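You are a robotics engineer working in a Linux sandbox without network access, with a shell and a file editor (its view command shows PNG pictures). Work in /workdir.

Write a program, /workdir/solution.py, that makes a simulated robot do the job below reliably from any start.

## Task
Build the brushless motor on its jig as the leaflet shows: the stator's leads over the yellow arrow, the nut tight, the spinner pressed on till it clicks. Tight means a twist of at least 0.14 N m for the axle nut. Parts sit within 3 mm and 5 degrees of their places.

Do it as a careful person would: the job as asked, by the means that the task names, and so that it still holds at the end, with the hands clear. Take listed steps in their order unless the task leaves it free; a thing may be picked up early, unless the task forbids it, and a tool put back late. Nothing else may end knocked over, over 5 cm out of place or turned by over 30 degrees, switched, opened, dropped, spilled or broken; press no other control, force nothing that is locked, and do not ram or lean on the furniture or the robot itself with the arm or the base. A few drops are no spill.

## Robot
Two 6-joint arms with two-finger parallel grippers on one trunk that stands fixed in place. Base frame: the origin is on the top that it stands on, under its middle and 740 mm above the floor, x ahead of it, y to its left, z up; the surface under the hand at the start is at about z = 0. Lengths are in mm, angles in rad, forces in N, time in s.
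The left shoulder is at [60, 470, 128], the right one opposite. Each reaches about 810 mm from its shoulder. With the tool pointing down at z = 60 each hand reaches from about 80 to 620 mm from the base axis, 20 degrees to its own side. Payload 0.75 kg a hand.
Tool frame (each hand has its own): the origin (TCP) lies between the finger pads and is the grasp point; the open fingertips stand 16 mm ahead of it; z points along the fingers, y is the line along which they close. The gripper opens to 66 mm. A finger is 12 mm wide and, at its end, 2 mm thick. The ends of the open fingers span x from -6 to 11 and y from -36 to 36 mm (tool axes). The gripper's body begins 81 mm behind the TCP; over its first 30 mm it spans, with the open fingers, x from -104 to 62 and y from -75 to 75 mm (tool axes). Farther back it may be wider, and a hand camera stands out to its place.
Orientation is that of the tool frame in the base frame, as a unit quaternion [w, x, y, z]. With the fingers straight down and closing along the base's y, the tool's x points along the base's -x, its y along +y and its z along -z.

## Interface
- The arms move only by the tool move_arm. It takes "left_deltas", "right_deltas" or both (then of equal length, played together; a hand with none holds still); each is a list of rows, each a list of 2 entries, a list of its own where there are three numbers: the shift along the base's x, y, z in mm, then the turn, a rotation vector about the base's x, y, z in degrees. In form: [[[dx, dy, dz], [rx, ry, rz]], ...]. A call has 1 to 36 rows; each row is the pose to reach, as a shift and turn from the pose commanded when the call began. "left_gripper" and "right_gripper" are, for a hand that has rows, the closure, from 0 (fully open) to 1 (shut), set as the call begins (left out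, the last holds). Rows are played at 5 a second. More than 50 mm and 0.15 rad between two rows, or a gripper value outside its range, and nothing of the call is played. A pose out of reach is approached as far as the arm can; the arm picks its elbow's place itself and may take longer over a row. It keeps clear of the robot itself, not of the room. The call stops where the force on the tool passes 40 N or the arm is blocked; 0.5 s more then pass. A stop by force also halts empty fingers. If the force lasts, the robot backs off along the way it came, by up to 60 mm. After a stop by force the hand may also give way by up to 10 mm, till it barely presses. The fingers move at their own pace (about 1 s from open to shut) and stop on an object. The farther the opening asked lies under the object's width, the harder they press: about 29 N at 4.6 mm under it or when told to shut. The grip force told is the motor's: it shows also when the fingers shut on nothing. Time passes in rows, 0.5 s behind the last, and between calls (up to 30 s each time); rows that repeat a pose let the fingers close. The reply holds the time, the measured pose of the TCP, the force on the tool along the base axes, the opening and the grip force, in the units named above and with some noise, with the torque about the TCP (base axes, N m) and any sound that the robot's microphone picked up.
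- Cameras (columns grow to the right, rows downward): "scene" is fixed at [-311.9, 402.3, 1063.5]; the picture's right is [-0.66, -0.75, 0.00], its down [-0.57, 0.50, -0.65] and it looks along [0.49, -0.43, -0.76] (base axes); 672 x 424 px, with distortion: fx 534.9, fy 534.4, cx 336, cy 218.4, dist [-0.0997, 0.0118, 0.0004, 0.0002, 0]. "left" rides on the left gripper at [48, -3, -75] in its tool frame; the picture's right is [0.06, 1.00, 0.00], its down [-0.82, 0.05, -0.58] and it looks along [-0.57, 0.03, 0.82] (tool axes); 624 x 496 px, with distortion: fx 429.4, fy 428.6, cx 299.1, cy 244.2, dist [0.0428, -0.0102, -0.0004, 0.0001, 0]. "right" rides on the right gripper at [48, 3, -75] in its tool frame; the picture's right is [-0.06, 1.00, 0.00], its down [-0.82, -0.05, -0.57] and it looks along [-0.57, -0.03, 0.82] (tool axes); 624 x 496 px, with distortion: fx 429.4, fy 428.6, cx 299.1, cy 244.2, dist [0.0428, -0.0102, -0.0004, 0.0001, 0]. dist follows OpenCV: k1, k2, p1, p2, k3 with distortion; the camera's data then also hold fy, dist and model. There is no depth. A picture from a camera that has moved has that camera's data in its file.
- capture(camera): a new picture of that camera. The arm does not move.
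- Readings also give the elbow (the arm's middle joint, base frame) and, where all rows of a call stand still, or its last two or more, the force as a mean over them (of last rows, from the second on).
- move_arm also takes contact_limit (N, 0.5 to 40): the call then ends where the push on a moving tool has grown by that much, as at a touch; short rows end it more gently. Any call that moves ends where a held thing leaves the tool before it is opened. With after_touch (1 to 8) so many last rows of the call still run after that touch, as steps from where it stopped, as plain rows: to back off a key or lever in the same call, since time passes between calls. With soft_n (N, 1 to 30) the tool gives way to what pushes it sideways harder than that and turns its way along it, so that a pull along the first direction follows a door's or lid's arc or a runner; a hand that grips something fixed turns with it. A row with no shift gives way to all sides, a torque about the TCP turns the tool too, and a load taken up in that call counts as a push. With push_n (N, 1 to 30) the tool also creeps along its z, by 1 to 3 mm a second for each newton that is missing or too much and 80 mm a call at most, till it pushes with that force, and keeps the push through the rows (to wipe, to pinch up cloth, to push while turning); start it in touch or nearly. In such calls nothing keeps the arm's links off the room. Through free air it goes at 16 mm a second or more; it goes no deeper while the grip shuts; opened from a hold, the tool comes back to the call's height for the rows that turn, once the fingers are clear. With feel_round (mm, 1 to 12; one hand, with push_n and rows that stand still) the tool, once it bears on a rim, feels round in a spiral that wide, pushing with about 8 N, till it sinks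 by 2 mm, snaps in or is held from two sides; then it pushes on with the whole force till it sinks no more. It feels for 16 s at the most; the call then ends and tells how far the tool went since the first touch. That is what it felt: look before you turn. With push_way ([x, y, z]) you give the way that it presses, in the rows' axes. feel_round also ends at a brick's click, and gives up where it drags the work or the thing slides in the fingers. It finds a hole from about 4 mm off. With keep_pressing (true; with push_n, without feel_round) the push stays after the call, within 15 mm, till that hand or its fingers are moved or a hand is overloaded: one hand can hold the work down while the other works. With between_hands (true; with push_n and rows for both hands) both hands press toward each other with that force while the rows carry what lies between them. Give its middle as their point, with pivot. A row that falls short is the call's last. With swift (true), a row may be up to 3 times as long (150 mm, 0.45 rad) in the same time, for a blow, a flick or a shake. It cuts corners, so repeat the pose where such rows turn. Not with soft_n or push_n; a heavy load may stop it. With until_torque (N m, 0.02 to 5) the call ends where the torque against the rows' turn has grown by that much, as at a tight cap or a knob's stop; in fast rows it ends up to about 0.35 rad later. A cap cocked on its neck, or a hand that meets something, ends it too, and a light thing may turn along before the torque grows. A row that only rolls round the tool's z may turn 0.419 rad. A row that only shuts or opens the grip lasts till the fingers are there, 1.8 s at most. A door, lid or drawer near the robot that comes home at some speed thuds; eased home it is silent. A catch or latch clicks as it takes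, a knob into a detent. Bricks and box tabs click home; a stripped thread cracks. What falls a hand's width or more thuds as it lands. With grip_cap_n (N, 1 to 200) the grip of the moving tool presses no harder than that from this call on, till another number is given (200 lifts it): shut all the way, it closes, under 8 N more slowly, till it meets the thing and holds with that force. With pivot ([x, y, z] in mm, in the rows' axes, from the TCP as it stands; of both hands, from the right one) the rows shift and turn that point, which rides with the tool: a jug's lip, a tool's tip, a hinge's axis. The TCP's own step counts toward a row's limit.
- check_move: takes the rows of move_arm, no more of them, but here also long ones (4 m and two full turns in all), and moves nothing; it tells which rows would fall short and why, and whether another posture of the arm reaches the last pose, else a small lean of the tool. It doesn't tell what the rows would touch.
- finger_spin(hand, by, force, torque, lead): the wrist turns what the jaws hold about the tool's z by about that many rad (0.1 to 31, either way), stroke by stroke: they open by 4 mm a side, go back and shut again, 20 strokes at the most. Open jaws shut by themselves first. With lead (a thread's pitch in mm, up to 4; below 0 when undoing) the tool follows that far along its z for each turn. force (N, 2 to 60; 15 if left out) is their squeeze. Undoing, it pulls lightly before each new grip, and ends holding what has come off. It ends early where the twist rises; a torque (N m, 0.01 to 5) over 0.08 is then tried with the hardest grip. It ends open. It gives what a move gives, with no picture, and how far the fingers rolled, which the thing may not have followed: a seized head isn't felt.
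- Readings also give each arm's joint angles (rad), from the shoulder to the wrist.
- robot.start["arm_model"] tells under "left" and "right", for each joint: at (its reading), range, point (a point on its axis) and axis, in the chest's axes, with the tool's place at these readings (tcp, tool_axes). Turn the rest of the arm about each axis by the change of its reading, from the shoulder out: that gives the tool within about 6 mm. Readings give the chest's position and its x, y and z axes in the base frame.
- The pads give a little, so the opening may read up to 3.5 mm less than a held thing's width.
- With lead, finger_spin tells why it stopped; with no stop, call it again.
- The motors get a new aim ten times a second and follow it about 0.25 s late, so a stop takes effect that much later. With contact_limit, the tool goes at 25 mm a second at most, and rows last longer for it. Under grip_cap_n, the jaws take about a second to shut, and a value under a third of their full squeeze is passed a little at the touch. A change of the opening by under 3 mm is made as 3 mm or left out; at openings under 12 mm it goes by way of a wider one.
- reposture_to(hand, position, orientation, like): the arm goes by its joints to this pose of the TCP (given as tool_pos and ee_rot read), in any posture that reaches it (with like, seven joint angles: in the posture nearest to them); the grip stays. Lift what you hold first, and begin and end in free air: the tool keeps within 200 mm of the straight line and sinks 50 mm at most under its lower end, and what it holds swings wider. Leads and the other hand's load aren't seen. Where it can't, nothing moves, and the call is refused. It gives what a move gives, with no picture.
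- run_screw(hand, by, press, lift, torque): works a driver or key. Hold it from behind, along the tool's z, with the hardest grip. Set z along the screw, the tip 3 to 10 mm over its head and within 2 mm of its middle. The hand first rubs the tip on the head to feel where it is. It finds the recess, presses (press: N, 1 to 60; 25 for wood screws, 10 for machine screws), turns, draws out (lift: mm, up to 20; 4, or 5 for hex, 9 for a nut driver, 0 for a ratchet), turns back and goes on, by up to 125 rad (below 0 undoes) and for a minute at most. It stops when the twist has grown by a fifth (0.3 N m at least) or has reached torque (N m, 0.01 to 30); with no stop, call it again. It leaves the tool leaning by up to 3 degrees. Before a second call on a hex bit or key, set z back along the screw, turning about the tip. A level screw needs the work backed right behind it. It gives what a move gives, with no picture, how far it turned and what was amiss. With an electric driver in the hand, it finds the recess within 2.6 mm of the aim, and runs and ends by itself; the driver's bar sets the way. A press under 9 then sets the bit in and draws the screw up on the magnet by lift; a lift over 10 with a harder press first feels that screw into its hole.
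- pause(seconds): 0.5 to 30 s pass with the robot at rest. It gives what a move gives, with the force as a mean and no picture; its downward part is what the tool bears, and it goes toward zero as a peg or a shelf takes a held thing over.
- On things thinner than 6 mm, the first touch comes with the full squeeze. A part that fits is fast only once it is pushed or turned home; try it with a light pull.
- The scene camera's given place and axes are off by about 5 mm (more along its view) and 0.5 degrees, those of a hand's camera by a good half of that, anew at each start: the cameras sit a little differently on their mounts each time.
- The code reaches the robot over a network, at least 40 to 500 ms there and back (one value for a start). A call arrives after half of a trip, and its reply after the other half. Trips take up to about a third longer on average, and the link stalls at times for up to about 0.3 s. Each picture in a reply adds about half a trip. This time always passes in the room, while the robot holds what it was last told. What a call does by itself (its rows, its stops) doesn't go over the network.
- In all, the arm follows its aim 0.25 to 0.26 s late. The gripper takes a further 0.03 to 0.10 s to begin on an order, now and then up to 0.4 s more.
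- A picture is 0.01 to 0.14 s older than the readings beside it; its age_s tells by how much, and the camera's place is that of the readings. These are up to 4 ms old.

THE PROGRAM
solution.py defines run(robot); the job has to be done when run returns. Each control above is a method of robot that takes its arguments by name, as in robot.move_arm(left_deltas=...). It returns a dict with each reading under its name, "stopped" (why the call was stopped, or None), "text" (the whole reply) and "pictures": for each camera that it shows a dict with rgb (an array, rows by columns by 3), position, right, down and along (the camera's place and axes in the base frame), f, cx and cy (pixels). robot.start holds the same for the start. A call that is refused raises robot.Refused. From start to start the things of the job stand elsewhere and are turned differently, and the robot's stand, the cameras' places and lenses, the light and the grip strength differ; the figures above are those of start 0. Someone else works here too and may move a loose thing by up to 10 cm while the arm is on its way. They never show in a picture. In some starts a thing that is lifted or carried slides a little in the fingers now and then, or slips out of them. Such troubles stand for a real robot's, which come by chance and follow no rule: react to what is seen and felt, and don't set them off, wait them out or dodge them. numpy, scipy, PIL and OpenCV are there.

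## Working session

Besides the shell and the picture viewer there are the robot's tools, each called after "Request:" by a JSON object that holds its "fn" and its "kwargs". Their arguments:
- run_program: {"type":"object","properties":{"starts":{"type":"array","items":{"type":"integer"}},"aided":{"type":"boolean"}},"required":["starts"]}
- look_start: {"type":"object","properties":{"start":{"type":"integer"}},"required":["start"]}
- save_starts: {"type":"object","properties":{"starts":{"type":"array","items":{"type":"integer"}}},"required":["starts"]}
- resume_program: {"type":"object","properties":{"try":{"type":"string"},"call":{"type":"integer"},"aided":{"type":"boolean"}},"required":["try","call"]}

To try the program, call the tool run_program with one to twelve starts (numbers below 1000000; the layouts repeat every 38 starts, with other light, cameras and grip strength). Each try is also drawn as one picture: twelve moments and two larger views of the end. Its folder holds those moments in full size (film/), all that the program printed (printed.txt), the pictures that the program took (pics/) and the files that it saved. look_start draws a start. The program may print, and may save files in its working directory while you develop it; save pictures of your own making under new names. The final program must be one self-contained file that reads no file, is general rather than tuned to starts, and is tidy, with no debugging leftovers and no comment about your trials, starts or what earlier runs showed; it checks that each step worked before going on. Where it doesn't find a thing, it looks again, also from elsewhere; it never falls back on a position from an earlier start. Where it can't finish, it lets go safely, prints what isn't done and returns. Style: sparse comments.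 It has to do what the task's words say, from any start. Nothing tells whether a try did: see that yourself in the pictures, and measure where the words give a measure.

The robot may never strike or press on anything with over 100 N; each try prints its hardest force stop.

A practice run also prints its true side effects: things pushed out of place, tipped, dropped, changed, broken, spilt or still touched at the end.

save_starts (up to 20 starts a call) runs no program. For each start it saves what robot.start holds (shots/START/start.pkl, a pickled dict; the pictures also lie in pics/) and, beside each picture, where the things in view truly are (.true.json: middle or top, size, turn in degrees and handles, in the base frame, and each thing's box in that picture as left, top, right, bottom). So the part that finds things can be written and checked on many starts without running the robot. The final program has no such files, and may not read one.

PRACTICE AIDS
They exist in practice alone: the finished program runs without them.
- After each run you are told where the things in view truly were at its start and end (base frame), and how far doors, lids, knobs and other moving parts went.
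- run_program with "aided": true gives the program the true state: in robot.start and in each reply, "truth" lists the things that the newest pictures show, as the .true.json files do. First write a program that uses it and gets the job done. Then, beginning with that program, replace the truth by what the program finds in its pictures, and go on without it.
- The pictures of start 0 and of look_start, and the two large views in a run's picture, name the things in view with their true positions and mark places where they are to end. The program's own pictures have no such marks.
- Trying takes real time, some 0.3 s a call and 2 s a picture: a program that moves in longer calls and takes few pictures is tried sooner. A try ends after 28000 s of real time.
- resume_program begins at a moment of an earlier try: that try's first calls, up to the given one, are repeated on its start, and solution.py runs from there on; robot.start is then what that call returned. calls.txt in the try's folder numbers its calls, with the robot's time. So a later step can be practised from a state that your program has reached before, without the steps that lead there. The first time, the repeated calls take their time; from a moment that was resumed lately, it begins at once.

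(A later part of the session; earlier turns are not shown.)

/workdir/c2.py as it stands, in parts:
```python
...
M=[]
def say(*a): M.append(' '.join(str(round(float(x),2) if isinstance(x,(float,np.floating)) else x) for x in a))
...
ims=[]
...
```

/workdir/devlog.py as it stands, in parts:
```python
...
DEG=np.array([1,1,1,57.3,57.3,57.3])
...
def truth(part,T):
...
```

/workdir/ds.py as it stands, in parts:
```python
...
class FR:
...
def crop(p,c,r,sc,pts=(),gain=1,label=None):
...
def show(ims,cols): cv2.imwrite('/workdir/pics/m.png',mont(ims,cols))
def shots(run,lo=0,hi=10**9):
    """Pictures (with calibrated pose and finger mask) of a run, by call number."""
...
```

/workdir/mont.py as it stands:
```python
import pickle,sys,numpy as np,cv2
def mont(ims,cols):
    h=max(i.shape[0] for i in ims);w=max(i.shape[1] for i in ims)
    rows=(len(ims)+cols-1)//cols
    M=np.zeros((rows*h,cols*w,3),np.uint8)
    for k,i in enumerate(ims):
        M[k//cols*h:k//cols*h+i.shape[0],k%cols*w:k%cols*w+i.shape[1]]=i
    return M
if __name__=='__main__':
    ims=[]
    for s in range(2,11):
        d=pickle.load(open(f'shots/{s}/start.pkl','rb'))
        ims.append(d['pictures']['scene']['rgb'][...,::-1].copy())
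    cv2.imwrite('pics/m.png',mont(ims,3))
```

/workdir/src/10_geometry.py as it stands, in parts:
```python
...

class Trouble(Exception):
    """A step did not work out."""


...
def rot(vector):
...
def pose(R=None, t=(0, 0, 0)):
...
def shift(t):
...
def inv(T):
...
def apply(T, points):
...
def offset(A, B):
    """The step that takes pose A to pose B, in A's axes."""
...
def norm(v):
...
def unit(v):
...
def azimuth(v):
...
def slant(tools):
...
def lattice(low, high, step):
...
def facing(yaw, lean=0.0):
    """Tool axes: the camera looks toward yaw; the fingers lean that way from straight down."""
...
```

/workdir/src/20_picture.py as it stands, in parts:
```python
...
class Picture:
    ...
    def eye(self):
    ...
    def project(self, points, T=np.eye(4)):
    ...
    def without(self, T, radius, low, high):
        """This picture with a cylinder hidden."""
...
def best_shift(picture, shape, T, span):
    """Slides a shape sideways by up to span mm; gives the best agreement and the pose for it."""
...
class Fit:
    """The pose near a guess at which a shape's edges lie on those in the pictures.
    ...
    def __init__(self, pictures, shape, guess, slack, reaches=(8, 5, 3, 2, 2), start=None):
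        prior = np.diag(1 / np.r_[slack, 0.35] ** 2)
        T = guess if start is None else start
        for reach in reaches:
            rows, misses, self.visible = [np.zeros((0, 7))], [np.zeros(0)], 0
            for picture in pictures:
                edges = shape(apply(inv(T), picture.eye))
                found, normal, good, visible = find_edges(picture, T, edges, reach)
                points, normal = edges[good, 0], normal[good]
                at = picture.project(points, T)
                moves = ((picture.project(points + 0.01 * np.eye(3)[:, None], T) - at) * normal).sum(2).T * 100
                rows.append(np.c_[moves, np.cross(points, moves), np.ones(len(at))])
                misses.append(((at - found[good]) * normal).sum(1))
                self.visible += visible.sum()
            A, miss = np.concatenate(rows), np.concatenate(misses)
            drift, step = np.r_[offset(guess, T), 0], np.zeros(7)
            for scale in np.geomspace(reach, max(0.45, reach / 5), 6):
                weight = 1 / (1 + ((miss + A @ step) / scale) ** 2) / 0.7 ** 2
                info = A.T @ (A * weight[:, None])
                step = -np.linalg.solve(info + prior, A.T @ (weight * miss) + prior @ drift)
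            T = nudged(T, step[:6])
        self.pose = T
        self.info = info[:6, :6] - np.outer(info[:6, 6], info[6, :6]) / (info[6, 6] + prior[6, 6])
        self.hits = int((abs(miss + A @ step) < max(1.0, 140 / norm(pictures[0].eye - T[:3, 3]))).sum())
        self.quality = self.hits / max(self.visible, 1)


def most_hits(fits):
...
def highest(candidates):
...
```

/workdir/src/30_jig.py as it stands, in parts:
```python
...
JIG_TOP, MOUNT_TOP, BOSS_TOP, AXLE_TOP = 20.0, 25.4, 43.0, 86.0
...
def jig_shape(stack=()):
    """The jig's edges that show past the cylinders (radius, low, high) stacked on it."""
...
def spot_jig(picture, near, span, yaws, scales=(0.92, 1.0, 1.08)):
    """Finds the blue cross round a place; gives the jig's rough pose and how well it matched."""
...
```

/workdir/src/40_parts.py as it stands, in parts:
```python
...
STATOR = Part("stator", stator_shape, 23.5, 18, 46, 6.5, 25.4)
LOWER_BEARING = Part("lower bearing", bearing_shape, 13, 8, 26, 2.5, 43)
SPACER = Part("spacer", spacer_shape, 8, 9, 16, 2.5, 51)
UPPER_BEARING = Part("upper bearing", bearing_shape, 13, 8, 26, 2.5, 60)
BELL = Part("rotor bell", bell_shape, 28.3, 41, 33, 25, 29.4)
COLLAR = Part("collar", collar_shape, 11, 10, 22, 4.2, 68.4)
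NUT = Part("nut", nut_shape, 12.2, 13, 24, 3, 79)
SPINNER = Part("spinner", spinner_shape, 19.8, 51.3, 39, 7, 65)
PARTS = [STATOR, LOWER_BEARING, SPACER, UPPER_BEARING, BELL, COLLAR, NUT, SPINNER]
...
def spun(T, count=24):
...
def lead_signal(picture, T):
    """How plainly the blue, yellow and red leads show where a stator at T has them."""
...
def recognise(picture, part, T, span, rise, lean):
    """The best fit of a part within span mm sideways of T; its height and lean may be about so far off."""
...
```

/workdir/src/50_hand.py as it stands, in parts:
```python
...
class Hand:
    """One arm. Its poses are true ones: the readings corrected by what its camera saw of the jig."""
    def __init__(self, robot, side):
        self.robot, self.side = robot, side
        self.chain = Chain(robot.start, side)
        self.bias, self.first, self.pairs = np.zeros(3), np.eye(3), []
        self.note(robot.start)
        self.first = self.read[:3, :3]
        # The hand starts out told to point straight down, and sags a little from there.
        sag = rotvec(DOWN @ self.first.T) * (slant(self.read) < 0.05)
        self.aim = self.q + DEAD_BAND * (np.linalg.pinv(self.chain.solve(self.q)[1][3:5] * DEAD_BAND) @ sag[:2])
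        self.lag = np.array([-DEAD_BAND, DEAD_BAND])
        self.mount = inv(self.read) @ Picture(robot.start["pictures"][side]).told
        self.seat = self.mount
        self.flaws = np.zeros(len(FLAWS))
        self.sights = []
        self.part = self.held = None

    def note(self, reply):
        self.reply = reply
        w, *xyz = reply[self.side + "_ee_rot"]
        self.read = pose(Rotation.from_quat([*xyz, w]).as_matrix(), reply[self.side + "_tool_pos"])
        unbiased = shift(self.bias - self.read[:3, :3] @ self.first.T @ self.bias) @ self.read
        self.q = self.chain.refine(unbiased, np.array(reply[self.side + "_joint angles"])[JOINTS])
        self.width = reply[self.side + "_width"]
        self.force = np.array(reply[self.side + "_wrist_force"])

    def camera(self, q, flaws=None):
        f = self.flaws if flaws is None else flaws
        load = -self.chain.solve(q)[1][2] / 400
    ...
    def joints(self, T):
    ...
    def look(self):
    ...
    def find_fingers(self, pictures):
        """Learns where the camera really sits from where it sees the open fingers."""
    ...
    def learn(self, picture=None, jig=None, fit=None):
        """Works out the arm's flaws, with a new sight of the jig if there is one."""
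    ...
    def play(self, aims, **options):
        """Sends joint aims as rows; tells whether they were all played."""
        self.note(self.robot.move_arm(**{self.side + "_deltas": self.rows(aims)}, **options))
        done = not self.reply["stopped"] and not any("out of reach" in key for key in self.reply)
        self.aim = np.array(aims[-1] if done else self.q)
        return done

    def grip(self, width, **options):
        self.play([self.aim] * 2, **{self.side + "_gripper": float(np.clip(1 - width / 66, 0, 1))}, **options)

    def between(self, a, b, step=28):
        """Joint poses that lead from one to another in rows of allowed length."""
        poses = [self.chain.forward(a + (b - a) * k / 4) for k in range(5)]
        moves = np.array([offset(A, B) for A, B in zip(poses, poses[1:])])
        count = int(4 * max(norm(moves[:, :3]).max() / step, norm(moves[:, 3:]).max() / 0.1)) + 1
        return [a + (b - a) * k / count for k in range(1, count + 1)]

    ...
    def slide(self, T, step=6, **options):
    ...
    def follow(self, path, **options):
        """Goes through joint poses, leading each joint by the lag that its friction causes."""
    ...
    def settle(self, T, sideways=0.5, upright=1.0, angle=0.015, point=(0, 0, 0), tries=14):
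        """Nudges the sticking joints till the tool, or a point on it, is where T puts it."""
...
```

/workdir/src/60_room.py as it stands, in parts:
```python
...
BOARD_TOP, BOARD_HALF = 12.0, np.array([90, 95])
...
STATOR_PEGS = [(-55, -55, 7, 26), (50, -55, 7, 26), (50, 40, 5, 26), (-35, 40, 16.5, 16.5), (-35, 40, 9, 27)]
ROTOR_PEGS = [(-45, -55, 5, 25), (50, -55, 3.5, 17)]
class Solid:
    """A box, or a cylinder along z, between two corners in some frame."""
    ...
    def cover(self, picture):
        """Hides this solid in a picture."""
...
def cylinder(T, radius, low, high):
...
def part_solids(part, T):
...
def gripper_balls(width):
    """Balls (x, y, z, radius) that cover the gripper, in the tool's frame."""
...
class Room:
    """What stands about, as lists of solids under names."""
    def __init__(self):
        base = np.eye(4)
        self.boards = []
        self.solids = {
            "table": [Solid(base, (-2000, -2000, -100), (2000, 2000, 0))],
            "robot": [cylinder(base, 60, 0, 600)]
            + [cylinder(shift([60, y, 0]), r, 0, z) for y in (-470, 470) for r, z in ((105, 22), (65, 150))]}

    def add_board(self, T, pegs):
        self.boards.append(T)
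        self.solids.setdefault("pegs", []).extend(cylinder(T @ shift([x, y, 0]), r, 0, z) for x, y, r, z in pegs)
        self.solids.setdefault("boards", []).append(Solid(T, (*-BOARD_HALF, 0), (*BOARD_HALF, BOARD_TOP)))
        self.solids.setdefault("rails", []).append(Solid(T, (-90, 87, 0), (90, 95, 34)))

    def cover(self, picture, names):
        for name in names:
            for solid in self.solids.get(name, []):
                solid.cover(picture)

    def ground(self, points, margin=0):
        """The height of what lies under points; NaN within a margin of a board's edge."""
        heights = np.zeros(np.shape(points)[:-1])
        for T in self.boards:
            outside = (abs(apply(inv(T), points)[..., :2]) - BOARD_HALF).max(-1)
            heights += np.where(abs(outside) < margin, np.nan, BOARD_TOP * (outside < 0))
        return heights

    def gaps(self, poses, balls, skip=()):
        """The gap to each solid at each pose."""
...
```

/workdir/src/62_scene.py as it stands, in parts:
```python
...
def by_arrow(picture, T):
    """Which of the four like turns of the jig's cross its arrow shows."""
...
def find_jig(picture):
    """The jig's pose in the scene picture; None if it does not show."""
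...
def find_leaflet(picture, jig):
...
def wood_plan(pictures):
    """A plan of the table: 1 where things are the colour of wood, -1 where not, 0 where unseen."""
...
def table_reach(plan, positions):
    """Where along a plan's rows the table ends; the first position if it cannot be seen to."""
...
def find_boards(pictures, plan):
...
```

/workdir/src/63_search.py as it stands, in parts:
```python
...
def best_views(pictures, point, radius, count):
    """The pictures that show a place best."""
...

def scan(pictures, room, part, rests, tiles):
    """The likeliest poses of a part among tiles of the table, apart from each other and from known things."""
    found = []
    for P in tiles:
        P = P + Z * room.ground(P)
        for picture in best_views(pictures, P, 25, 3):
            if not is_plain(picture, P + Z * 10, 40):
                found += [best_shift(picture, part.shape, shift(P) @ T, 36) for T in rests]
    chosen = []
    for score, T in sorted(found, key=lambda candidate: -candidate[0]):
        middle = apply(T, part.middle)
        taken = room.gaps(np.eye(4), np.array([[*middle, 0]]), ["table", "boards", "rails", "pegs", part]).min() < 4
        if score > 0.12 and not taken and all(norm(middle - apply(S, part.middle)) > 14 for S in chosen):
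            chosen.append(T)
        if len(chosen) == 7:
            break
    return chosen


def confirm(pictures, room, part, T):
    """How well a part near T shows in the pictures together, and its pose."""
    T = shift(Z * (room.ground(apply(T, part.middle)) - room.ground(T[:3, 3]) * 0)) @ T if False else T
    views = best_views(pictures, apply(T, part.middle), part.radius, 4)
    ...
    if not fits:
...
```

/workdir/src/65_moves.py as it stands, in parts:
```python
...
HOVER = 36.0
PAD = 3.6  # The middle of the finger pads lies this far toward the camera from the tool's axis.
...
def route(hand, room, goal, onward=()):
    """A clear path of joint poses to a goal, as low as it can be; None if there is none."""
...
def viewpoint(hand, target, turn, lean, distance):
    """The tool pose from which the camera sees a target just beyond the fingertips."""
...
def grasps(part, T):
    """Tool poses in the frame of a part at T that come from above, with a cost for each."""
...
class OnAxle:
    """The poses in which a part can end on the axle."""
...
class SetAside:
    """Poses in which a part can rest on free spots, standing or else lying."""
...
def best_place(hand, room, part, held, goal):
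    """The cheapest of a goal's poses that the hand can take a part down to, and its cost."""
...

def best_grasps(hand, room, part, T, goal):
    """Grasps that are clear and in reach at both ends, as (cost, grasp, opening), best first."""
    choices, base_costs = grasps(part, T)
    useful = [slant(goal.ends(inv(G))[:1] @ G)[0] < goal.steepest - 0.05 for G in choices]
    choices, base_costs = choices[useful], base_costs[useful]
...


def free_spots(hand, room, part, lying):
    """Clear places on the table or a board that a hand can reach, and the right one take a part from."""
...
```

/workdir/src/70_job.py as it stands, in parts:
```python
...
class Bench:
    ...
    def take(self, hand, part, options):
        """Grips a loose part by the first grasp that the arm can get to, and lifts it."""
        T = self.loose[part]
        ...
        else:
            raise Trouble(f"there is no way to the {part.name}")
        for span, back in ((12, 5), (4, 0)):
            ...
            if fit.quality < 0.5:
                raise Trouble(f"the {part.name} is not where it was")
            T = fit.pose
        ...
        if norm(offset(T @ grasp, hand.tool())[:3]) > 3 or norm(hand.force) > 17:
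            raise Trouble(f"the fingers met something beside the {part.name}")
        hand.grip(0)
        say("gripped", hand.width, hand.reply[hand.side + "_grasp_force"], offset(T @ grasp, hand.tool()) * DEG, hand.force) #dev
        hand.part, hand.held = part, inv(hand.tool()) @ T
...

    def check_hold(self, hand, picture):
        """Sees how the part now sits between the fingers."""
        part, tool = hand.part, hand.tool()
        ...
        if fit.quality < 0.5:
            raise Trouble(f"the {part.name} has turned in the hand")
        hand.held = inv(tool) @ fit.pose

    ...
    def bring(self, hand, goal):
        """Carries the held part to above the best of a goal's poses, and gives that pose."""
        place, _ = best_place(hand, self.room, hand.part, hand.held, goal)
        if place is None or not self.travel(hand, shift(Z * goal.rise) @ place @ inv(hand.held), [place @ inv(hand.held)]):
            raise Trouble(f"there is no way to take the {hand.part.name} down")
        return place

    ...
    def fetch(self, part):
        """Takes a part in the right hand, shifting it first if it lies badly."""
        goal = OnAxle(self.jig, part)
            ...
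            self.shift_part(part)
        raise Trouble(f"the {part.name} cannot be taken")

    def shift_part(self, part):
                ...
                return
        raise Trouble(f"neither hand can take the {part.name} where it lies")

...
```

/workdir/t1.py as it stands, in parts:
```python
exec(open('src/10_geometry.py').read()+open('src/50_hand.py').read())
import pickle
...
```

```bash
cd /workdir
python3 - <<'E'
s=open('src/63_search.py').read()
a=s.index('def confirm(')
s=s[:a]+'''def confirm(pictures, part, T):
    """How well a part near T shows in the pictures together, and its pose."""
    views = best_views(pictures, apply(T, part.middle), part.radius, 4)
    if not views:
        return 0, T
    first = most_hits(recognise(picture, part, T, 10, 6, 0.15) for picture in views)
    ray = unit(first.eye - first.pose[:3, 3])
    slack = [8, 8, 8, *first.slack[3:]]
    T = most_hits(Fit(views, part.shape, shift(ray * step) @ first.pose, slack, (6, 4, 3, 2))
                  for step in (-9, 0, 9, 18)).pose
    if part is STATOR:
        T = max(spun(T, 12), key=lambda S: max(lead_signal(picture, S) for picture in views))
    fits = [Fit([picture], part.shape, T, [1.5, 1.5, 1, 0.01, 0.01, 0.01], (4, 3, 2)) for picture in views]
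    return sum(fit.hits for fit in fits) / (sum(fit.visible for fit in fits) + 20), T


def find_part(pictures, room, part, tiles, mistaken):
    """The best score and pose for a part; places where it was sought in vain count for less."""
    found = [(0, None)]
    for rests in (usual_rests, odd_rests):
        for T in scan(pictures, room, part, rests(part), tiles):
            score, T = confirm(pictures, part, T)
            if is_vacant(room, part, T):
                found.append((score - 0.15 * sum(norm(T[:3, 3] - P) < 20 for P in mistaken), T))
        if highest(found)[0] > 0.7:
            break
    say("find", part.name, [(round(float(v), 2), apply(T, part.middle).round()) for v, T in sorted(found[1:], key=lambda f: -f[0])[:3]]) #dev
    return highest(found)
'''
s=s.replace('''def scan(pictures''','''def is_vacant(room, part, T):
    middle = np.array([[*apply(T, part.middle), 0]])
    return room.gaps(np.eye(4), middle, ["table", "boards", "rails", "pegs", "jig", part]).min() > 4


def scan(pictures''')
s=s.replace('''        middle = apply(T, part.middle)
        taken = room.gaps(np.eye(4), np.array([[*middle, 0]]), ["table", "boards", "rails", "pegs", part]).min() < 4
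        if score > 0.12 and not taken and all(norm(middle - apply(S, part.middle)) > 14 for S in chosen):
            chosen.append(T)
        if len(chosen) == 7:
            break
''','''        if score < 0.12 or len(chosen) == 7:
            break
        if all(norm(apply(T - S, part.middle)) > 18 for S in chosen) and is_vacant(room, part, T):
            chosen.append(T)
''')
open('src/63_search.py','w').write(s)

s=open('src/20_picture.py').read()
s=s.replace("        self.pose = T\n        self.info","        self.pose, self.slack, self.eye = T, slack, pictures[0].eye\n        self.info").replace("norm(pictures[0].eye - T[:3, 3])","norm(self.eye - T[:3, 3])")
open('src/20_picture.py','w').write(s)

s=open('src/60_room.py').read()
s=s.replace("        self.boards = []\n","        self.tops = {}\n")
a=s.index('    def add_board('); b=s.index('    def cover(self, picture, names)')
s=s[:a]+'''    def set_jig(self, T, stack):
        self.tops["jig"] = (T, (50, 60), JIG_TOP + 2)
        self.solids["jig"] = [Solid(T, (-50, -60, 0), (50, 60, JIG_TOP)), cylinder(T, 42, 0, 26)]
        self.solids["axle"] = [cylinder(T, *size) for size in [(9.8, 20, BOSS_TOP), (5, 20, AXLE_TOP), *stack]]
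        if stack:
            self.solids["axle"].append(Solid(T, (-44, -6, STATOR.seat), (-20, 6, STATOR.seat + 5)))

    def set_leaflet(self, T):
        self.solids["leaflet"] = [Solid(T, (-3, -212, -4), (12, 212, 300)),
                                  Solid(T @ inv(LEAFLET_LEAN), (90, -212, 0), (195, 212, 130))]

    def set_walls(self, front, right):
        self.solids["walls"] = [Solid(np.eye(4), (-2000, -2000, 0), (2000, right, 2000)),
                                Solid(np.eye(4), (front, -2000, 0), (2000, 2000, 2000))]

    def add_board(self, T):
        self.tops[len(self.tops)] = (T, BOARD_HALF, BOARD_TOP)
        self.solids.setdefault("boards", []).append(Solid(T, (*-BOARD_HALF, 0), (*BOARD_HALF, BOARD_TOP)))
        self.solids.setdefault("rails", []).append(Solid(T, (-90, 87, 0), (90, 95, 34)))

    def add_pegs(self, T, pegs):
        self.solids.setdefault("pegs", []).extend(cylinder(T @ shift([x, y, 0]), r, 0, z) for x, y, r, z in pegs)

'''+s[b:]
s=s.replace('''NaN within a margin of a board's edge."""''','''NaN within a margin of a step."""''')
s=s.replace('''        for T in self.boards:
            outside = (abs(apply(inv(T), points)[..., :2]) - BOARD_HALF).max(-1)
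            heights += np.where(abs(outside) < margin, np.nan, BOARD_TOP * (outside < 0))''','''        for T, half, top in self.tops.values():
            outside = (abs(apply(inv(T), points)[..., :2]) - half).max(-1)
            heights += np.where(abs(outside) < margin, np.nan, top * (outside < 0))''')
open('src/60_room.py','w').write(s)

s=open('src/50_hand.py').read()
s=s.replace("        self.bias, self.first, self.pairs = np.zeros(3), np.eye(3), []\n","        self.bias, self.first, self.pairs, self.sounds = np.zeros(3), np.eye(3), [], \"\"\n")
s=s.replace('''        self.force = np.array(reply[self.side + "_wrist_force"])
''','''        self.force = np.array(reply[self.side + "_wrist_force"])
        self.moment = reply[self.side + "_moment"][2]
        self.sounds += str(reply.get("heard", ""))
''')
s=s.replace('''        self.aim = np.array(aims[-1] if done else self.q)
        return done
''','''        self.aim = np.array(aims[-1] if done else self.q)
        if self.part and (self.width < self.part.waist - 8 or "left the tool" in str(self.reply["stopped"])):
            part, self.part = self.part, None
            raise Trouble(f"the {part.name} slipped out of the hand")
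        return done

    def roll(self, end, **options):
        """Turns the last joint alone."""
        angles = np.linspace(self.aim[5], end, int(abs(end - self.aim[5]) / 0.13) + 2)[1:]
        aims = [np.r_[self.aim[:5], angle] for angle in angles]
        return all(self.play(aims[first:first + 36], **options) for first in range(0, len(aims), 36))
''')
open('src/50_hand.py','w').write(s)

s=open('src/65_moves.py').read()
s=s.replace('''def best_grasps(hand, room, part, T, goal):
    """Grasps that are clear and in reach at both ends, as (cost, grasp, opening), best first."""
    choices, base_costs = grasps(part, T)
''','''def best_grasps(hand, room, part, T, goal, tried=()):
    """Grasps that are clear and in reach at both ends, as (cost, grasp, opening), best first."""
    choices, base_costs = grasps(part, T)
    for tool in tried:
        if norm(tool[:3, 3] - T[:3, 3]) < 50:
            base_costs += 2.0 * (abs((T @ choices)[:, :3, 1] @ tool[:3, 1]) > 0.93)
''')
open('src/65_moves.py','w').write(s)
E
cat > src/70_bench.py <<'E'


# ---------------------------------------------------------------- looking round

PARKING = {"left": pose(facing(0), [330, 450, 260]), "right": pose(facing(0), [330, -450, 260])}
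TURNS = (0, 0.7, -0.7, 1.5, -1.5, 2.3, -2.3)
SURVEY = {"right": [(x, y, 10) for k, x in enumerate((130, 270, 410, 540))
                    for y in (-520, -345, -170, 5, 180)[::-1 if k % 2 else 1]],
          "left": [(x, y, 10) for x in (150, 330, 510) for y in (60, 220, 380)]}
TILES = lattice((0, -720, 0), (700, 460, 0), 66)


class Bench:
    """The two hands and what is known of the things round them."""

    def __init__(self, robot):
        self.robot = robot
        self.right, self.left = Hand(robot, "right"), Hand(robot, "left")
        self.room = Room()
        self.room.set_walls(610, -610)  # The hands keep inside these till the walls have been seen.
        self.jig, self.stack = None, []
        self.loose = {}
        self.last_seen = {part: np.array([300.0, -150, 0]) for part in PARTS}
        self.mistaken = {part: [] for part in PARTS}

    def set_jig(self, T):
        self.jig = pose(rot(Z * azimuth(T[:3, 0])), T[:3, 3] * [1, 1, 0])
        self.room.set_jig(self.jig, self.stack)

    def set_part(self, part, T):
        self.loose[part], self.room.solids[part], self.last_seen[part] = T, part_solids(part, T), T[:3, 3]

    def unset_part(self, part):
        self.loose.pop(part, None)
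        self.room.solids.pop(part, None)

    def travel(self, hand, goal, onward=()):
        """Goes to a pose by a clear way; tells whether there was one."""
        path = route(hand, self.room, goal, onward)
        done = path is not None and hand.follow(path)
        say("travel", hand.side, goal[:3, 3], path and len(path), done, hand.tool()[:3, 3] - goal[:3, 3], hand.reply["stopped"]) #dev
        return done

    def park(self, hand):
        hand.grip(66)
        if not any(self.travel(hand, shift(P) @ PARKING[hand.side]) for P in ((0, 0, 0), (-40, 0, 30), (0, 0, 60))):
            raise Trouble(f"the {hand.side} arm cannot get out of the way")

    def ready(self, hand):
        """Clears the way for a hand."""
        other = self.left if hand is self.right else self.right
        if norm(other.tool()[:3, 3] - PARKING[other.side][:3, 3]) > 90:
            self.park(other)
        if not hand.sights:
            self.calibrate(hand)

    def view(self, hand, target, wishes):
        """A picture of a target from the first of some (turn, lean, distance) that can be reached."""
        for wish in wishes:
            T = viewpoint(hand, target, *wish)
            sight = np.linspace(apply(T, hand.seat[:3, 3]), target, 12)[:-3]
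            if (hand.joints(T) is not None and self.room.gaps(T, gripper_balls(66)).min() > 15
                    and self.room.gaps(np.eye(4), np.c_[sight, np.zeros(9)], ["axle"]).min() > 5
                    and self.travel(hand, T)):
                return hand.look()
        return None

    def calibrate(self, hand):
        """Learns an arm's flaws by looking at the jig from several sides."""
        if hand is self.right:
            views = [[(turn, lean, distance)] for turn, lean, distance in [
                (0, 0, 320), (0, -0.3, 215), (1.2, 0.1, 210), (2.3, -0.1, 210), (0, 0.1, 205),
                (-1.2, 0.1, 210), (-2.3, -0.1, 210), (-0.6, -0.2, 270), (0.5, 0.45, 230)]]
        else:
            views = [[(turn, lean + more, distance + 150 * more) for more in np.arange(0, 0.65, 0.1)]
                     for turn, lean, distance in [(0, 0.1, 340), (0.35, 0.3, 290), (-0.35, 0.3, 290),
                                                  (0, 0.5, 260), (0, 0.2, 250)]]
        pictures = []
        for wishes in views:
            picture = self.view(hand, apply(self.jig, Z * 35), wishes)
            if picture is None:
                continue
            pictures.append(picture)
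            if len(pictures) == 1:
                hand.find_fingers(pictures)
                picture.pose = hand.camera(picture.q)
            guess = self.jig
            if len(hand.sights) < 3:
                guess = spot_jig(picture, self.jig[:3, 3], 60, azimuth(self.jig[:3, 0]) + np.arange(-2, 3) * 0.07)[0]
            fit = Fit([picture], jig_shape(self.stack), guess, [30, 30, 30, 0.1, 0.1, 0.1], (10, 7, 5, 3, 2, 2))
            say("cal", hand.side, fit.hits, fit.quality, offset(self.jig, fit.pose) * DEG) #dev
            if fit.quality > 0.55 and fit.hits > 40:
                if not self.right.sights:
                    self.set_jig(self.jig @ inv(fit.pose) @ by_arrow(picture, fit.pose))
                    fit = Fit([picture], jig_shape(), by_arrow(picture, fit.pose), fit.slack, (3, 2))
                hand.learn(picture, self.jig, fit)
        if len(hand.sights) < 2 or not hand.find_fingers(pictures):
            raise Trouble(f"the {hand.side} arm could not take its bearings from the jig")
        hand.learn()
        say("flaws", hand.flaws[:12] * 1000, hand.flaws[12:15], hand.flaws[15:18] * 1000, hand.flaws[18:], offset(hand.mount, hand.seat) * DEG, hand.bias) #dev

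    def sight_jig(self, picture, part=None, T=None):
        """The jig's pose as this picture has it, leaving out what a part at T covers."""
        view, shape = picture.without(T, part.radius + 1, 0, part.height) if part else picture, jig_shape(self.stack)
        fit = Fit([view], shape, self.jig, [1.5, 1.5, 1, 0.004, 0.004, 0.01], (7, 5, 3, 2, 2))
        if fit.quality < 0.65:
            starts = [best_shift(view, shape, self.jig @ pose(rot(Z * yaw)), 25)[1] for yaw in np.arange(-3, 4) * 0.05]
            fit = most_hits([fit] + [Fit([view], shape, S, fit.slack, (5, 3, 2, 2)) for S in starts])
        say("jig", fit.hits, fit.quality, offset(self.jig, fit.pose) * DEG) #dev
        if fit.quality < 0.5 or fit.hits < 20:
            return self.jig
        self.set_jig(fit.pose)
        return fit.pose

    def survey(self, hand, targets):
        wishes = [(turn, lean, 340) for turn in (0, 0.8, -0.8, 1.7, -1.7) for lean in (-0.15, 0.05, 0.25, 0.45)]
        pictures = [picture for P in targets if (picture := self.view(hand, np.array(P, float), wishes))]
        for picture in pictures:
            self.room.cover(picture, ["robot", "leaflet", "axle"])
        return pictures

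    def look_round(self):
        """Finds the jig, the things that stand about and the parts."""
        for hand in (self.left, self.right):
            self.park(hand)
        for away in (0, 0, 90):
            if away:
                self.travel(self.right, shift([-away, 0, away]) @ PARKING["right"])
            scene = Picture(self.robot.capture(camera="scene")["pictures"]["scene"])
            if (jig := find_jig(scene)) is not None:
                break
        else:
            raise Trouble("the jig is not to be seen")
        self.set_jig(jig)
        self.room.set_leaflet(find_leaflet(scene, self.jig))
        self.ready(self.right)
        mark("survey") #dev
        pictures = self.survey(self.right, SURVEY["right"])
        mark("survey") #dev
        plan = wood_plan(pictures)
        self.room.set_walls(table_reach(plan[305:], PLAN[305:, 0, 0]), table_reach(plan[:, 95::-1].T, PLAN[0, 95::-1, 1]))
        boards = find_boards(pictures, plan)
        for T in boards:
            self.room.add_board(T)
        for part in (STATOR, BELL, LOWER_BEARING, UPPER_BEARING, COLLAR, SPACER, NUT, SPINNER):
            self.pick_out(part, pictures, TILES, 0.45)
        boards.sort(key=lambda T: norm(T[:3, 3] - self.last_seen[SPACER]) - norm(T[:3, 3] - self.last_seen[COLLAR]))
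        for T, pegs in zip(boards, (STATOR_PEGS, ROTOR_PEGS)):
            self.room.add_pegs(T, pegs)

    def pick_out(self, part, pictures, tiles, least):
        score, T = find_part(pictures, self.room, part, tiles, self.mistaken[part])
        if score > least:
            self.set_part(part, T)
            say("found", part.name, score, truth(part, T, True)) #dev
        return score > least

    def search(self, part):
        """Looks for a part: round where it last was, then everywhere, then with the other hand."""
        near = self.last_seen[part] * [1, 1, 0]
        pictures = self.survey(self.right, near + [(-60, -60, 10), (-60, 60, 10), (60, 60, 10), (60, -60, 10)])
        if self.pick_out(part, pictures, TILES[norm(TILES - near) < 200], 0.7):
            return
        pictures += self.survey(self.right, SURVEY["right"])
        if self.pick_out(part, pictures, TILES, 0.6):
            return
        self.ready(self.left)
        pictures += self.survey(self.left, SURVEY["left"])
        self.ready(self.right)
        if not self.pick_out(part, pictures, TILES, 0.4):
            raise Lost(f"the {part.name} is nowhere to be seen")

    def locate(self, part):
        """Has a close look at a loose part, searching for it if it is not where it was."""
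        self.right.grip(66)
        for _ in range(4):
            if part not in self.loose:
                self.search(part)
            T = self.loose[part]
            for turns in (TURNS, TURNS[3:] + TURNS[1:3], TURNS[::-1]):
                wishes = [(turn, lean, distance) for distance in (190, 240, 300, 380)
                          for lean in (0, 0.25, 0.5) for turn in turns]
                picture = self.view(self.right, apply(T, part.middle), wishes)
                if picture is None:
                    return T
                fit = recognise(picture, part, T, 10, 3, 0.2)
                say("locate", part.name, fit.hits, fit.quality, offset(T, fit.pose) * DEG, "truth", truth(part, fit.pose)) #dev
                if fit.quality > 0.6 and (part is not STATOR or fit.leads_seen):
                    self.set_part(part, fit.pose)
                    return fit.pose
                if fit.quality < 0.4:
                    break
            self.unset_part(part)
            self.mistaken[part].append(T[:3, 3])
        raise Trouble(f"the {part.name} cannot be made out")
E
git mv 2>/dev/null; rm src/70_job.py
cat > src/75_handling.py <<'E'


# ---------------------------------------------------------------- handling

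class Handler(Bench):
    """Takes, carries and sets down parts."""

    def __init__(self, robot):
        super().__init__(robot)
        self.tried = []

    def take(self, hand, part, options):
        """Grips a loose part by the first grasp that the arm can get to, and lifts it."""
        T = self.loose[part]
        for _, grasp, opening in options:
            hand.grip(opening)
            if self.travel(hand, T @ grasp @ shift(-Z * HOVER), [T @ grasp]):
                break
        else:
            self.tried += [T @ options[0][1], T @ options[-1][1]]
            raise Trouble(f"there is no way to the {part.name}")
        self.tried.append(T @ grasp)
        for span, back in ((12, 5), (4, 0)):
            fit = recognise(hand.look(), part, T, span, 2, 0.08)
            say("take", part.name, fit.hits, fit.quality, offset(T, fit.pose) * DEG, "truth", truth(part, fit.pose)) #dev
            if fit.quality < 0.5:
                raise Trouble(f"the {part.name} is not where it was")
            T = fit.pose
            if back:
                hand.slide(T @ grasp @ shift(-Z * back))
        ok = hand.settle(T @ grasp, 0.9, 0.9, 0.025, (PAD, 0, 13))
        say("settled", ok, offset(T @ grasp, hand.tool()) * DEG, hand.force) #dev
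        if norm(offset(T @ grasp, hand.tool())[:3]) > 3 or norm(hand.force) > 17:
            raise Trouble(f"the fingers met something beside the {part.name}")
        hand.grip(0, grip_cap_n=200)
        say("gripped", hand.width, hand.reply[hand.side + "_grasp_force"], offset(T @ grasp, hand.tool()) * DEG, hand.force) #dev
        self.unset_part(part)
        hand.part, hand.held = part, inv(hand.tool()) @ T
        self.lift_clear(hand)
        self.check_hold(hand, hand.look())

    def lift_clear(self, hand):
        """Lifts the held part off what it lies on, and off the axle if it is round it."""
        foot = (hand.tool() @ hand.held - self.jig)[:3, 3]
        hand.slide(shift(Z * max(28, (AXLE_TOP + 12 - foot[2]) * (norm(foot[:2]) < 20))) @ hand.tool())

    def check_hold(self, hand, picture):
        """Sees how the part now sits between the fingers."""
        part, tool = hand.part, hand.tool()
        fit = recognise(picture, part, tool @ hand.held, 6, 2.5, 0.08)
        if fit.quality < 0.6:
            fit = most_hits([fit, recognise(picture, part, tool @ hand.held, 12, 5, 0.25)])
        say("hold", part.name, hand.width, fit.hits, fit.quality, offset(hand.held, inv(tool) @ fit.pose) * DEG, "truth", truth(part, fit.pose)) #dev
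        if fit.quality < 0.5:
            raise Trouble(f"the {part.name} has turned in the hand")
        hand.held = inv(tool) @ fit.pose

    def bring(self, hand, goal):
        """Carries the held part to above the best of a goal's poses, and gives that pose."""
        place, _ = best_place(hand, self.room, hand.part, hand.held, goal)
        if place is None or not self.travel(hand, shift(Z * goal.rise) @ place @ inv(hand.held), [place @ inv(hand.held)]):
            raise Trouble(f"there is no way to take the {hand.part.name} down")
        return place

    def lower(self, hand, place, end, step=7):
        """Takes the held part straight down to a height over its place, or till it bears; gives its height."""
        def height():
            return (hand.tool() @ hand.held - place)[2, 3]

        aim = height()
        while aim > end:
            aim = max(aim - (step if aim > 10 else min(step, 3.5)), end)
            free = hand.slide(shift(Z * aim) @ place @ inv(hand.held), 3)
            say("down", aim, free, offset(place, hand.tool() @ hand.held) * DEG, hand.force, hand.width, hand.reply["stopped"]) #dev
            if not free or hand.force[2] > 6.5 and height() > aim + 1.8:
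                break
        return height()

    def release(self, hand):
        """Lets go of the held part and draws the fingers clear; gives the part's pose."""
        part, T = hand.part, hand.tool() @ hand.held
        hand.part = None
        hand.grip(min(66, part.waist + 14))
        self.last_seen[part] = T[:3, 3]
        hand.slide(shift(Z * (60 if part is SPINNER else 30)) @ hand.tool())
        return T

    def set_aside(self, hand, goal):
        part, place = hand.part, self.bring(hand, goal)
        self.lower(hand, place, -6)
        self.set_part(part, self.release(hand))

    def fetch(self, part):
        """Takes a part in the right hand, shifting it first if it lies badly."""
        for shifts in range(4):
            T = self.locate(part)
            options = best_grasps(self.right, self.room, part, T, OnAxle(self.jig, part), self.tried)
            say("grasps", [(round(float(c), 1), round(float(np.degrees(slant(T @ g)))), o) for c, g, o in options]) #dev
            cost = options[0][0] - (5 if part is SPINNER else 0) if options else np.inf
            if options and (shifts or cost < 4.5) or not self.shift_part(part, cost - 2):
                if not options:
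                    raise Trouble(f"neither hand can take the {part.name} where it lies")
                return self.take(self.right, part, options)
        raise Trouble(f"the {part.name} cannot be taken")

    def shift_part(self, part, limit):
        """Moves a part to where the right hand can take it well, if that costs less than a limit."""
        plans = []
        for hand, extra in ((self.right, 0), (self.left, 1.5)):
            for lying in (False, True)[:1 + (part is SPINNER)]:
                goal = SetAside(part, free_spots(hand, self.room, part, lying), lying)
                options = best_grasps(hand, self.room, part, self.loose[part], goal, self.tried) if len(goal.spots) else []
                say("shift", hand.side, lying, len(goal.spots), [(round(float(c), 1), round(float(np.degrees(slant(self.loose[part] @ g)))), o) for c, g, o in options]) #dev
                if options and options[0][0] + extra < limit:
                    plans.append((-options[0][0] - extra, hand, goal, options))
        if plans:
            _, hand, goal, options = highest(plans)
            self.ready(hand)
            self.take(hand, part, options)
            self.set_aside(hand, goal)
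            self.ready(self.right)
        return bool(plans)

    def free_hands(self):
        """Sets down what a hand still holds and backs it away."""
        for hand in (self.left, self.right):
            if part := hand.part:
                self.lift_clear(hand)
                for lying in (False, True)[:1 + (part is SPINNER)]:
                    goal = SetAside(part, free_spots(hand, self.room, part, lying), lying)
                    if hand.part and len(goal.spots) and best_place(hand, self.room, part, hand.held, goal)[0] is not None:
                        self.set_aside(hand, goal)
                if hand.part:
                    self.put_back(hand)
            elif hand.tool()[2, 3] < 150:
                hand.grip(min(66, hand.width + 12))
                hand.slide(hand.tool() @ shift(-Z * HOVER))

    def put_back(self, hand):
        part, place = hand.part, self.tried[-1] @ hand.held
        self.travel(hand, shift(Z * 30) @ self.tried[-1])
        self.lower(hand, place, -3)
        self.set_part(part, self.release(hand))
E
cat > src/80_job.py <<'E'


# ---------------------------------------------------------------- the job

NUT_START, NUT_PITCH, ROLL_END = 85.0, 1.25, 2.72
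NUT_TORQUE = 0.19  # Above the 0.14 N m asked for, as the reading is noisy.


class Builder(Handler):
    def inspect(self, part):
        """The pose of a part on the axle, in the jig's frame; None if it is not there."""
        hand, seat = self.right, OnAxle(np.eye(4), part).poses[0]
        hand.grip(66)
        pictures, best = [], None
        for first, lean in ((0.5, 0.1), (0, 0.5), (-1.2, 0.3)):
            picture = self.view(hand, apply(self.jig @ seat, part.middle), [(first + turn, lean, 175) for turn in TURNS])
            if picture is None:
                continue
            picture.pose = self.jig @ inv(self.sight_jig(picture, part, self.jig @ seat)) @ picture.pose
            pictures.append(picture)
        return on_axle(pictures, part, self.jig, seat)
E
```

```text
(no output)
```

```bash
cd /workdir && cat >> src/63_search.py <<'E'


def on_axle(pictures, part, seat):
    """The best fit of a part anywhere on the axle; the pictures are posed in the jig's frame."""
    top = seat[2, 3] + part.height
    views = [picture.without(np.eye(4), 5, top + 3, AXLE_TOP) if top < AXLE_TOP - 3 else picture for picture in pictures]
    lean = 0.015 if part in (NUT, COLLAR, SPACER) else 0.05
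    slack = [1.5, 1.5, 3, lean, lean, 0.1 if part is STATOR else 1e-3]
    fit = Fit(views, part.shape, seat, slack, (6, 4, 3, 2, 2))
    if fit.quality < 0.75:
        starts = [recognise(view, part, shift(Z * up) @ seat, 4, 5, 0.2).pose for view in views for up in (6, 15, 28)]
        fit = most_hits([fit] + [Fit(views, part.shape, T, slack, (5, 3, 2, 2)) for T in starts if norm(T[:2, 3]) < 8])
    if part is STATOR:
        fit.pose = max(spun(fit.pose, 12), key=lambda S: max(lead_signal(view, S) for view in views))
    return fit
E
sed -i 's/^class Trouble(Exception):/class Lost(Exception):\n    """Something is missing that the job cannot do without."""\n\n\nclass Trouble(Exception):/' src/10_geometry.py
cat > c4.py <<'E'
from ds import *
import re,ds; ds.say=lambda *a:0
DEG=np.array([1,1,1,57.3,57.3,57.3])
ims=[]
for run in sorted(glob.glob('runs/014*')):
    run=run[5:]; P,d=shots(run); byn={p.n:p for p in P}; cur=None; A={}
    for l in open(f'runs/{run}/dev.txt'):
        m=re.match(r'\[(\d+)\] (=====|after) (.*)',l)
        if m and m[2]=='=====': cur=m[3]
        elif m: A.setdefault(cur,[]).append(int(m[1]))
    b=Bench(FR(d['start'])); j=[t for t in d['things'] if 'jig' in t['name']][0]; b.set_jig(shift(j['centre']))
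    for k,part in enumerate(PARTS):
        if part.name not in A: continue
        for tag,q in (('pos',part),('neg',PARTS[k+1] if k<7 else None)):
            if q is None: continue
            V=[]; seat=OnAxle(np.eye(4),q).poses[0]
            if tag=='neg': b.stack+=[(part.radius,part.seat,part.seat+part.height)] if part is not BELL else [(28.3,29.4,49.4),(16.5,49.4,70.4)]
            for n in A[part.name]:
                p=copy.copy(byn[n]); p.pose=inv(b.sight_jig(p,q,b.jig@seat))@p.pose; V.append(p)
            f=on_axle(V,q,seat); print(run,tag,q.name,f.hits,round(f.quality,2),(offset(seat,f.pose)*DEG).round(1))
            if tag=='pos' and q in(SPACER,NUT,SPINNER):
                for p in V: ims.append(crop(p,p.project(apply(seat,q.middle)),70,2,[p.project(q.shape(apply(inv(f.pose),p.eye))[:,0],f.pose)],1.3))
show(ims,6)
E
python3 c4.py
```

```text
Traceback (most recent call last):
  File "/workdir/c4.py", line 19, in <module>
    p=copy.copy(byn[n]); p.pose=inv(b.sight_jig(p,q,b.jig@seat))@p.pose; V.append(p)
                                    ~~~~~~~~~~~^^^^^^^^^^^^^^^^
  File "<string>", line 1444, in sight_jig
NameError: name 'DEG' is not defined
```

View /workdir/pics/m.png

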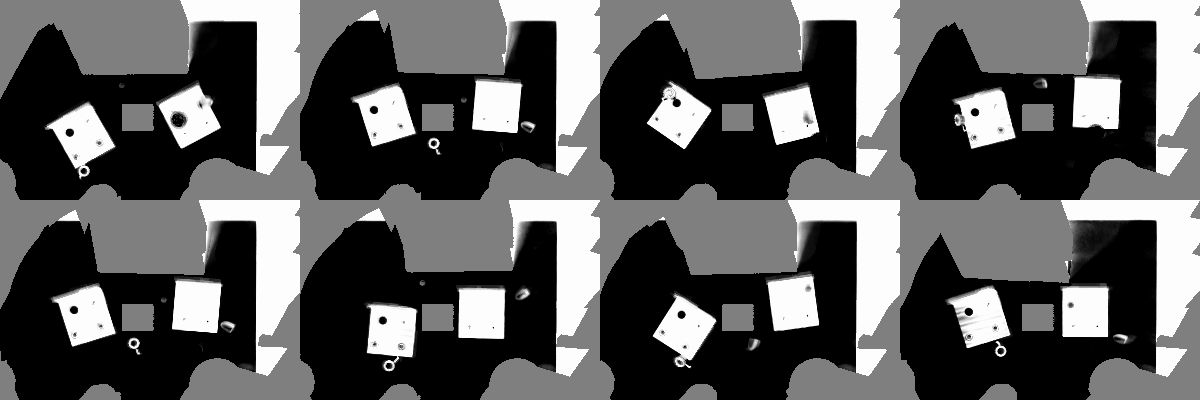

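```bash
cd /workdir && cat >> ds.py <<'E'
DEG=np.array([1,1,1,57.3,57.3,57.3])
def say(*a): pass
def mark(*a): pass
def truth(*a): return ''
E
python3 c4.py
```

```text
014_start11 pos stator 146 0.97 [ 0.2 -0.4 -0.4 -0.7  0.6 -0.5]
014_start11 neg lower bearing 20 0.4 [  0.3   0.5   6.8 -30.8   7.4  -0.8]
014_start11 pos lower bearing 81 1.0 [-0.1 -0.   0.9  0.5 -0.6 -0. ]
014_start11 neg spacer 23 0.36 [-3.8 -4.   6.4  0.2 -0.5 -0. ]
014_start11 pos spacer 43 0.8 [ 0.2  0.2  1.8  0.1 -0.2  0. ]
014_start11 neg upper bearing 21 0.22 [ -1.6  -7.3   0.3 -10.6   3.3   0.5]
014_start11 pos upper bearing 84 1.0 [ 0.   0.1  1.4  0.4 -0.4 -0. ]
014_start11 neg rotor bell 37 0.21 [  1.3   7.7  27.1  -4.8 -15.9   0.4]
014_start11 pos rotor bell 137 0.93 [-0.1  0.   0.7  0.2 -0.4  0. ]
014_start11 neg collar 14 0.22 [-0.   1.9  0.   0.1  0.   0. ]
014_start11 pos collar 57 0.97 [-0.6  0.2  0.7 -0.1 -0.1  0. ]
014_start11 neg nut 14 0.16 [-2.5 -4.   4.3  0.2  0.2 -0. ]
014_start11 pos nut 67 0.76 [-0.3 -0.4  4.4  0.6 -0.4  0. ]
014_start11 neg spinner 32 0.28 [-5.6 -5.4 -0.7  4.7  4.1  8.9]
014_start25 pos stator 149 0.99 [ 0.1 -0.2 -0.3 -0.7  0.5 -0.7]
014_start25 neg lower bearing 22 0.29 [ -3.7  -5.7   3.9 -13.6  13.9  -1.7]
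014_start25 pos lower bearing 84 1.0 [ 0.2  0.3  1.2  0.4 -0.5  0. ]
014_start25 neg spacer 28 0.37 [-2.3 -2.2  1.   0.2  0.1 -0. ]
014_start25 pos spacer 40 0.73 [-0.4 -0.3  1.4 -0.2 -0.3 -0. ]
014_start25 neg upper bearing 21 0.23 [-1.7 -7.2  1.2 -6.8  0.5  0. ]
014_start25 pos upper bearing 82 1.0 [-0.4 -0.1  1.2  0.6 -0.6  0. ]
014_start25 neg rotor bell 33 0.22 [-3.  -3.8  8.   8.2  1.5  0.2]
014_start25 pos rotor bell 132 0.89 [ 0.3  0.8  0.5  0.1 -0.4  0. ]
014_start25 neg collar 16 0.25 [-0.   2.5  0.3  0.1 -0.   0. ]
014_start25 pos collar 58 0.97 [-0.1  0.1  0.7 -0.1 -0.1 -0. ]
014_start25 neg nut 20 0.22 [-0.9 -3.6  2.7  0.1  0.2  0. ]
014_start25 pos nut 73 0.81 [-0.5 -0.5  1.9  0.2 -0.  -0. ]
014_start25 neg spinner 42 0.31 [ -4.1  -0.    0.9 -25.5   7.8  -2.8]
014_start25 pos spinner 112 0.93 [-0.   0.8  0.3 -0.2 -0.3  0. ]
014_start31 pos stator 136 0.92 [  0.5  -0.5  11.2  -9.7 -10.8  -0.4]
014_start31 neg lower bearing 27 0.38 [-5.5  5.2  6.4 24.2 -3.1  2.2]
```

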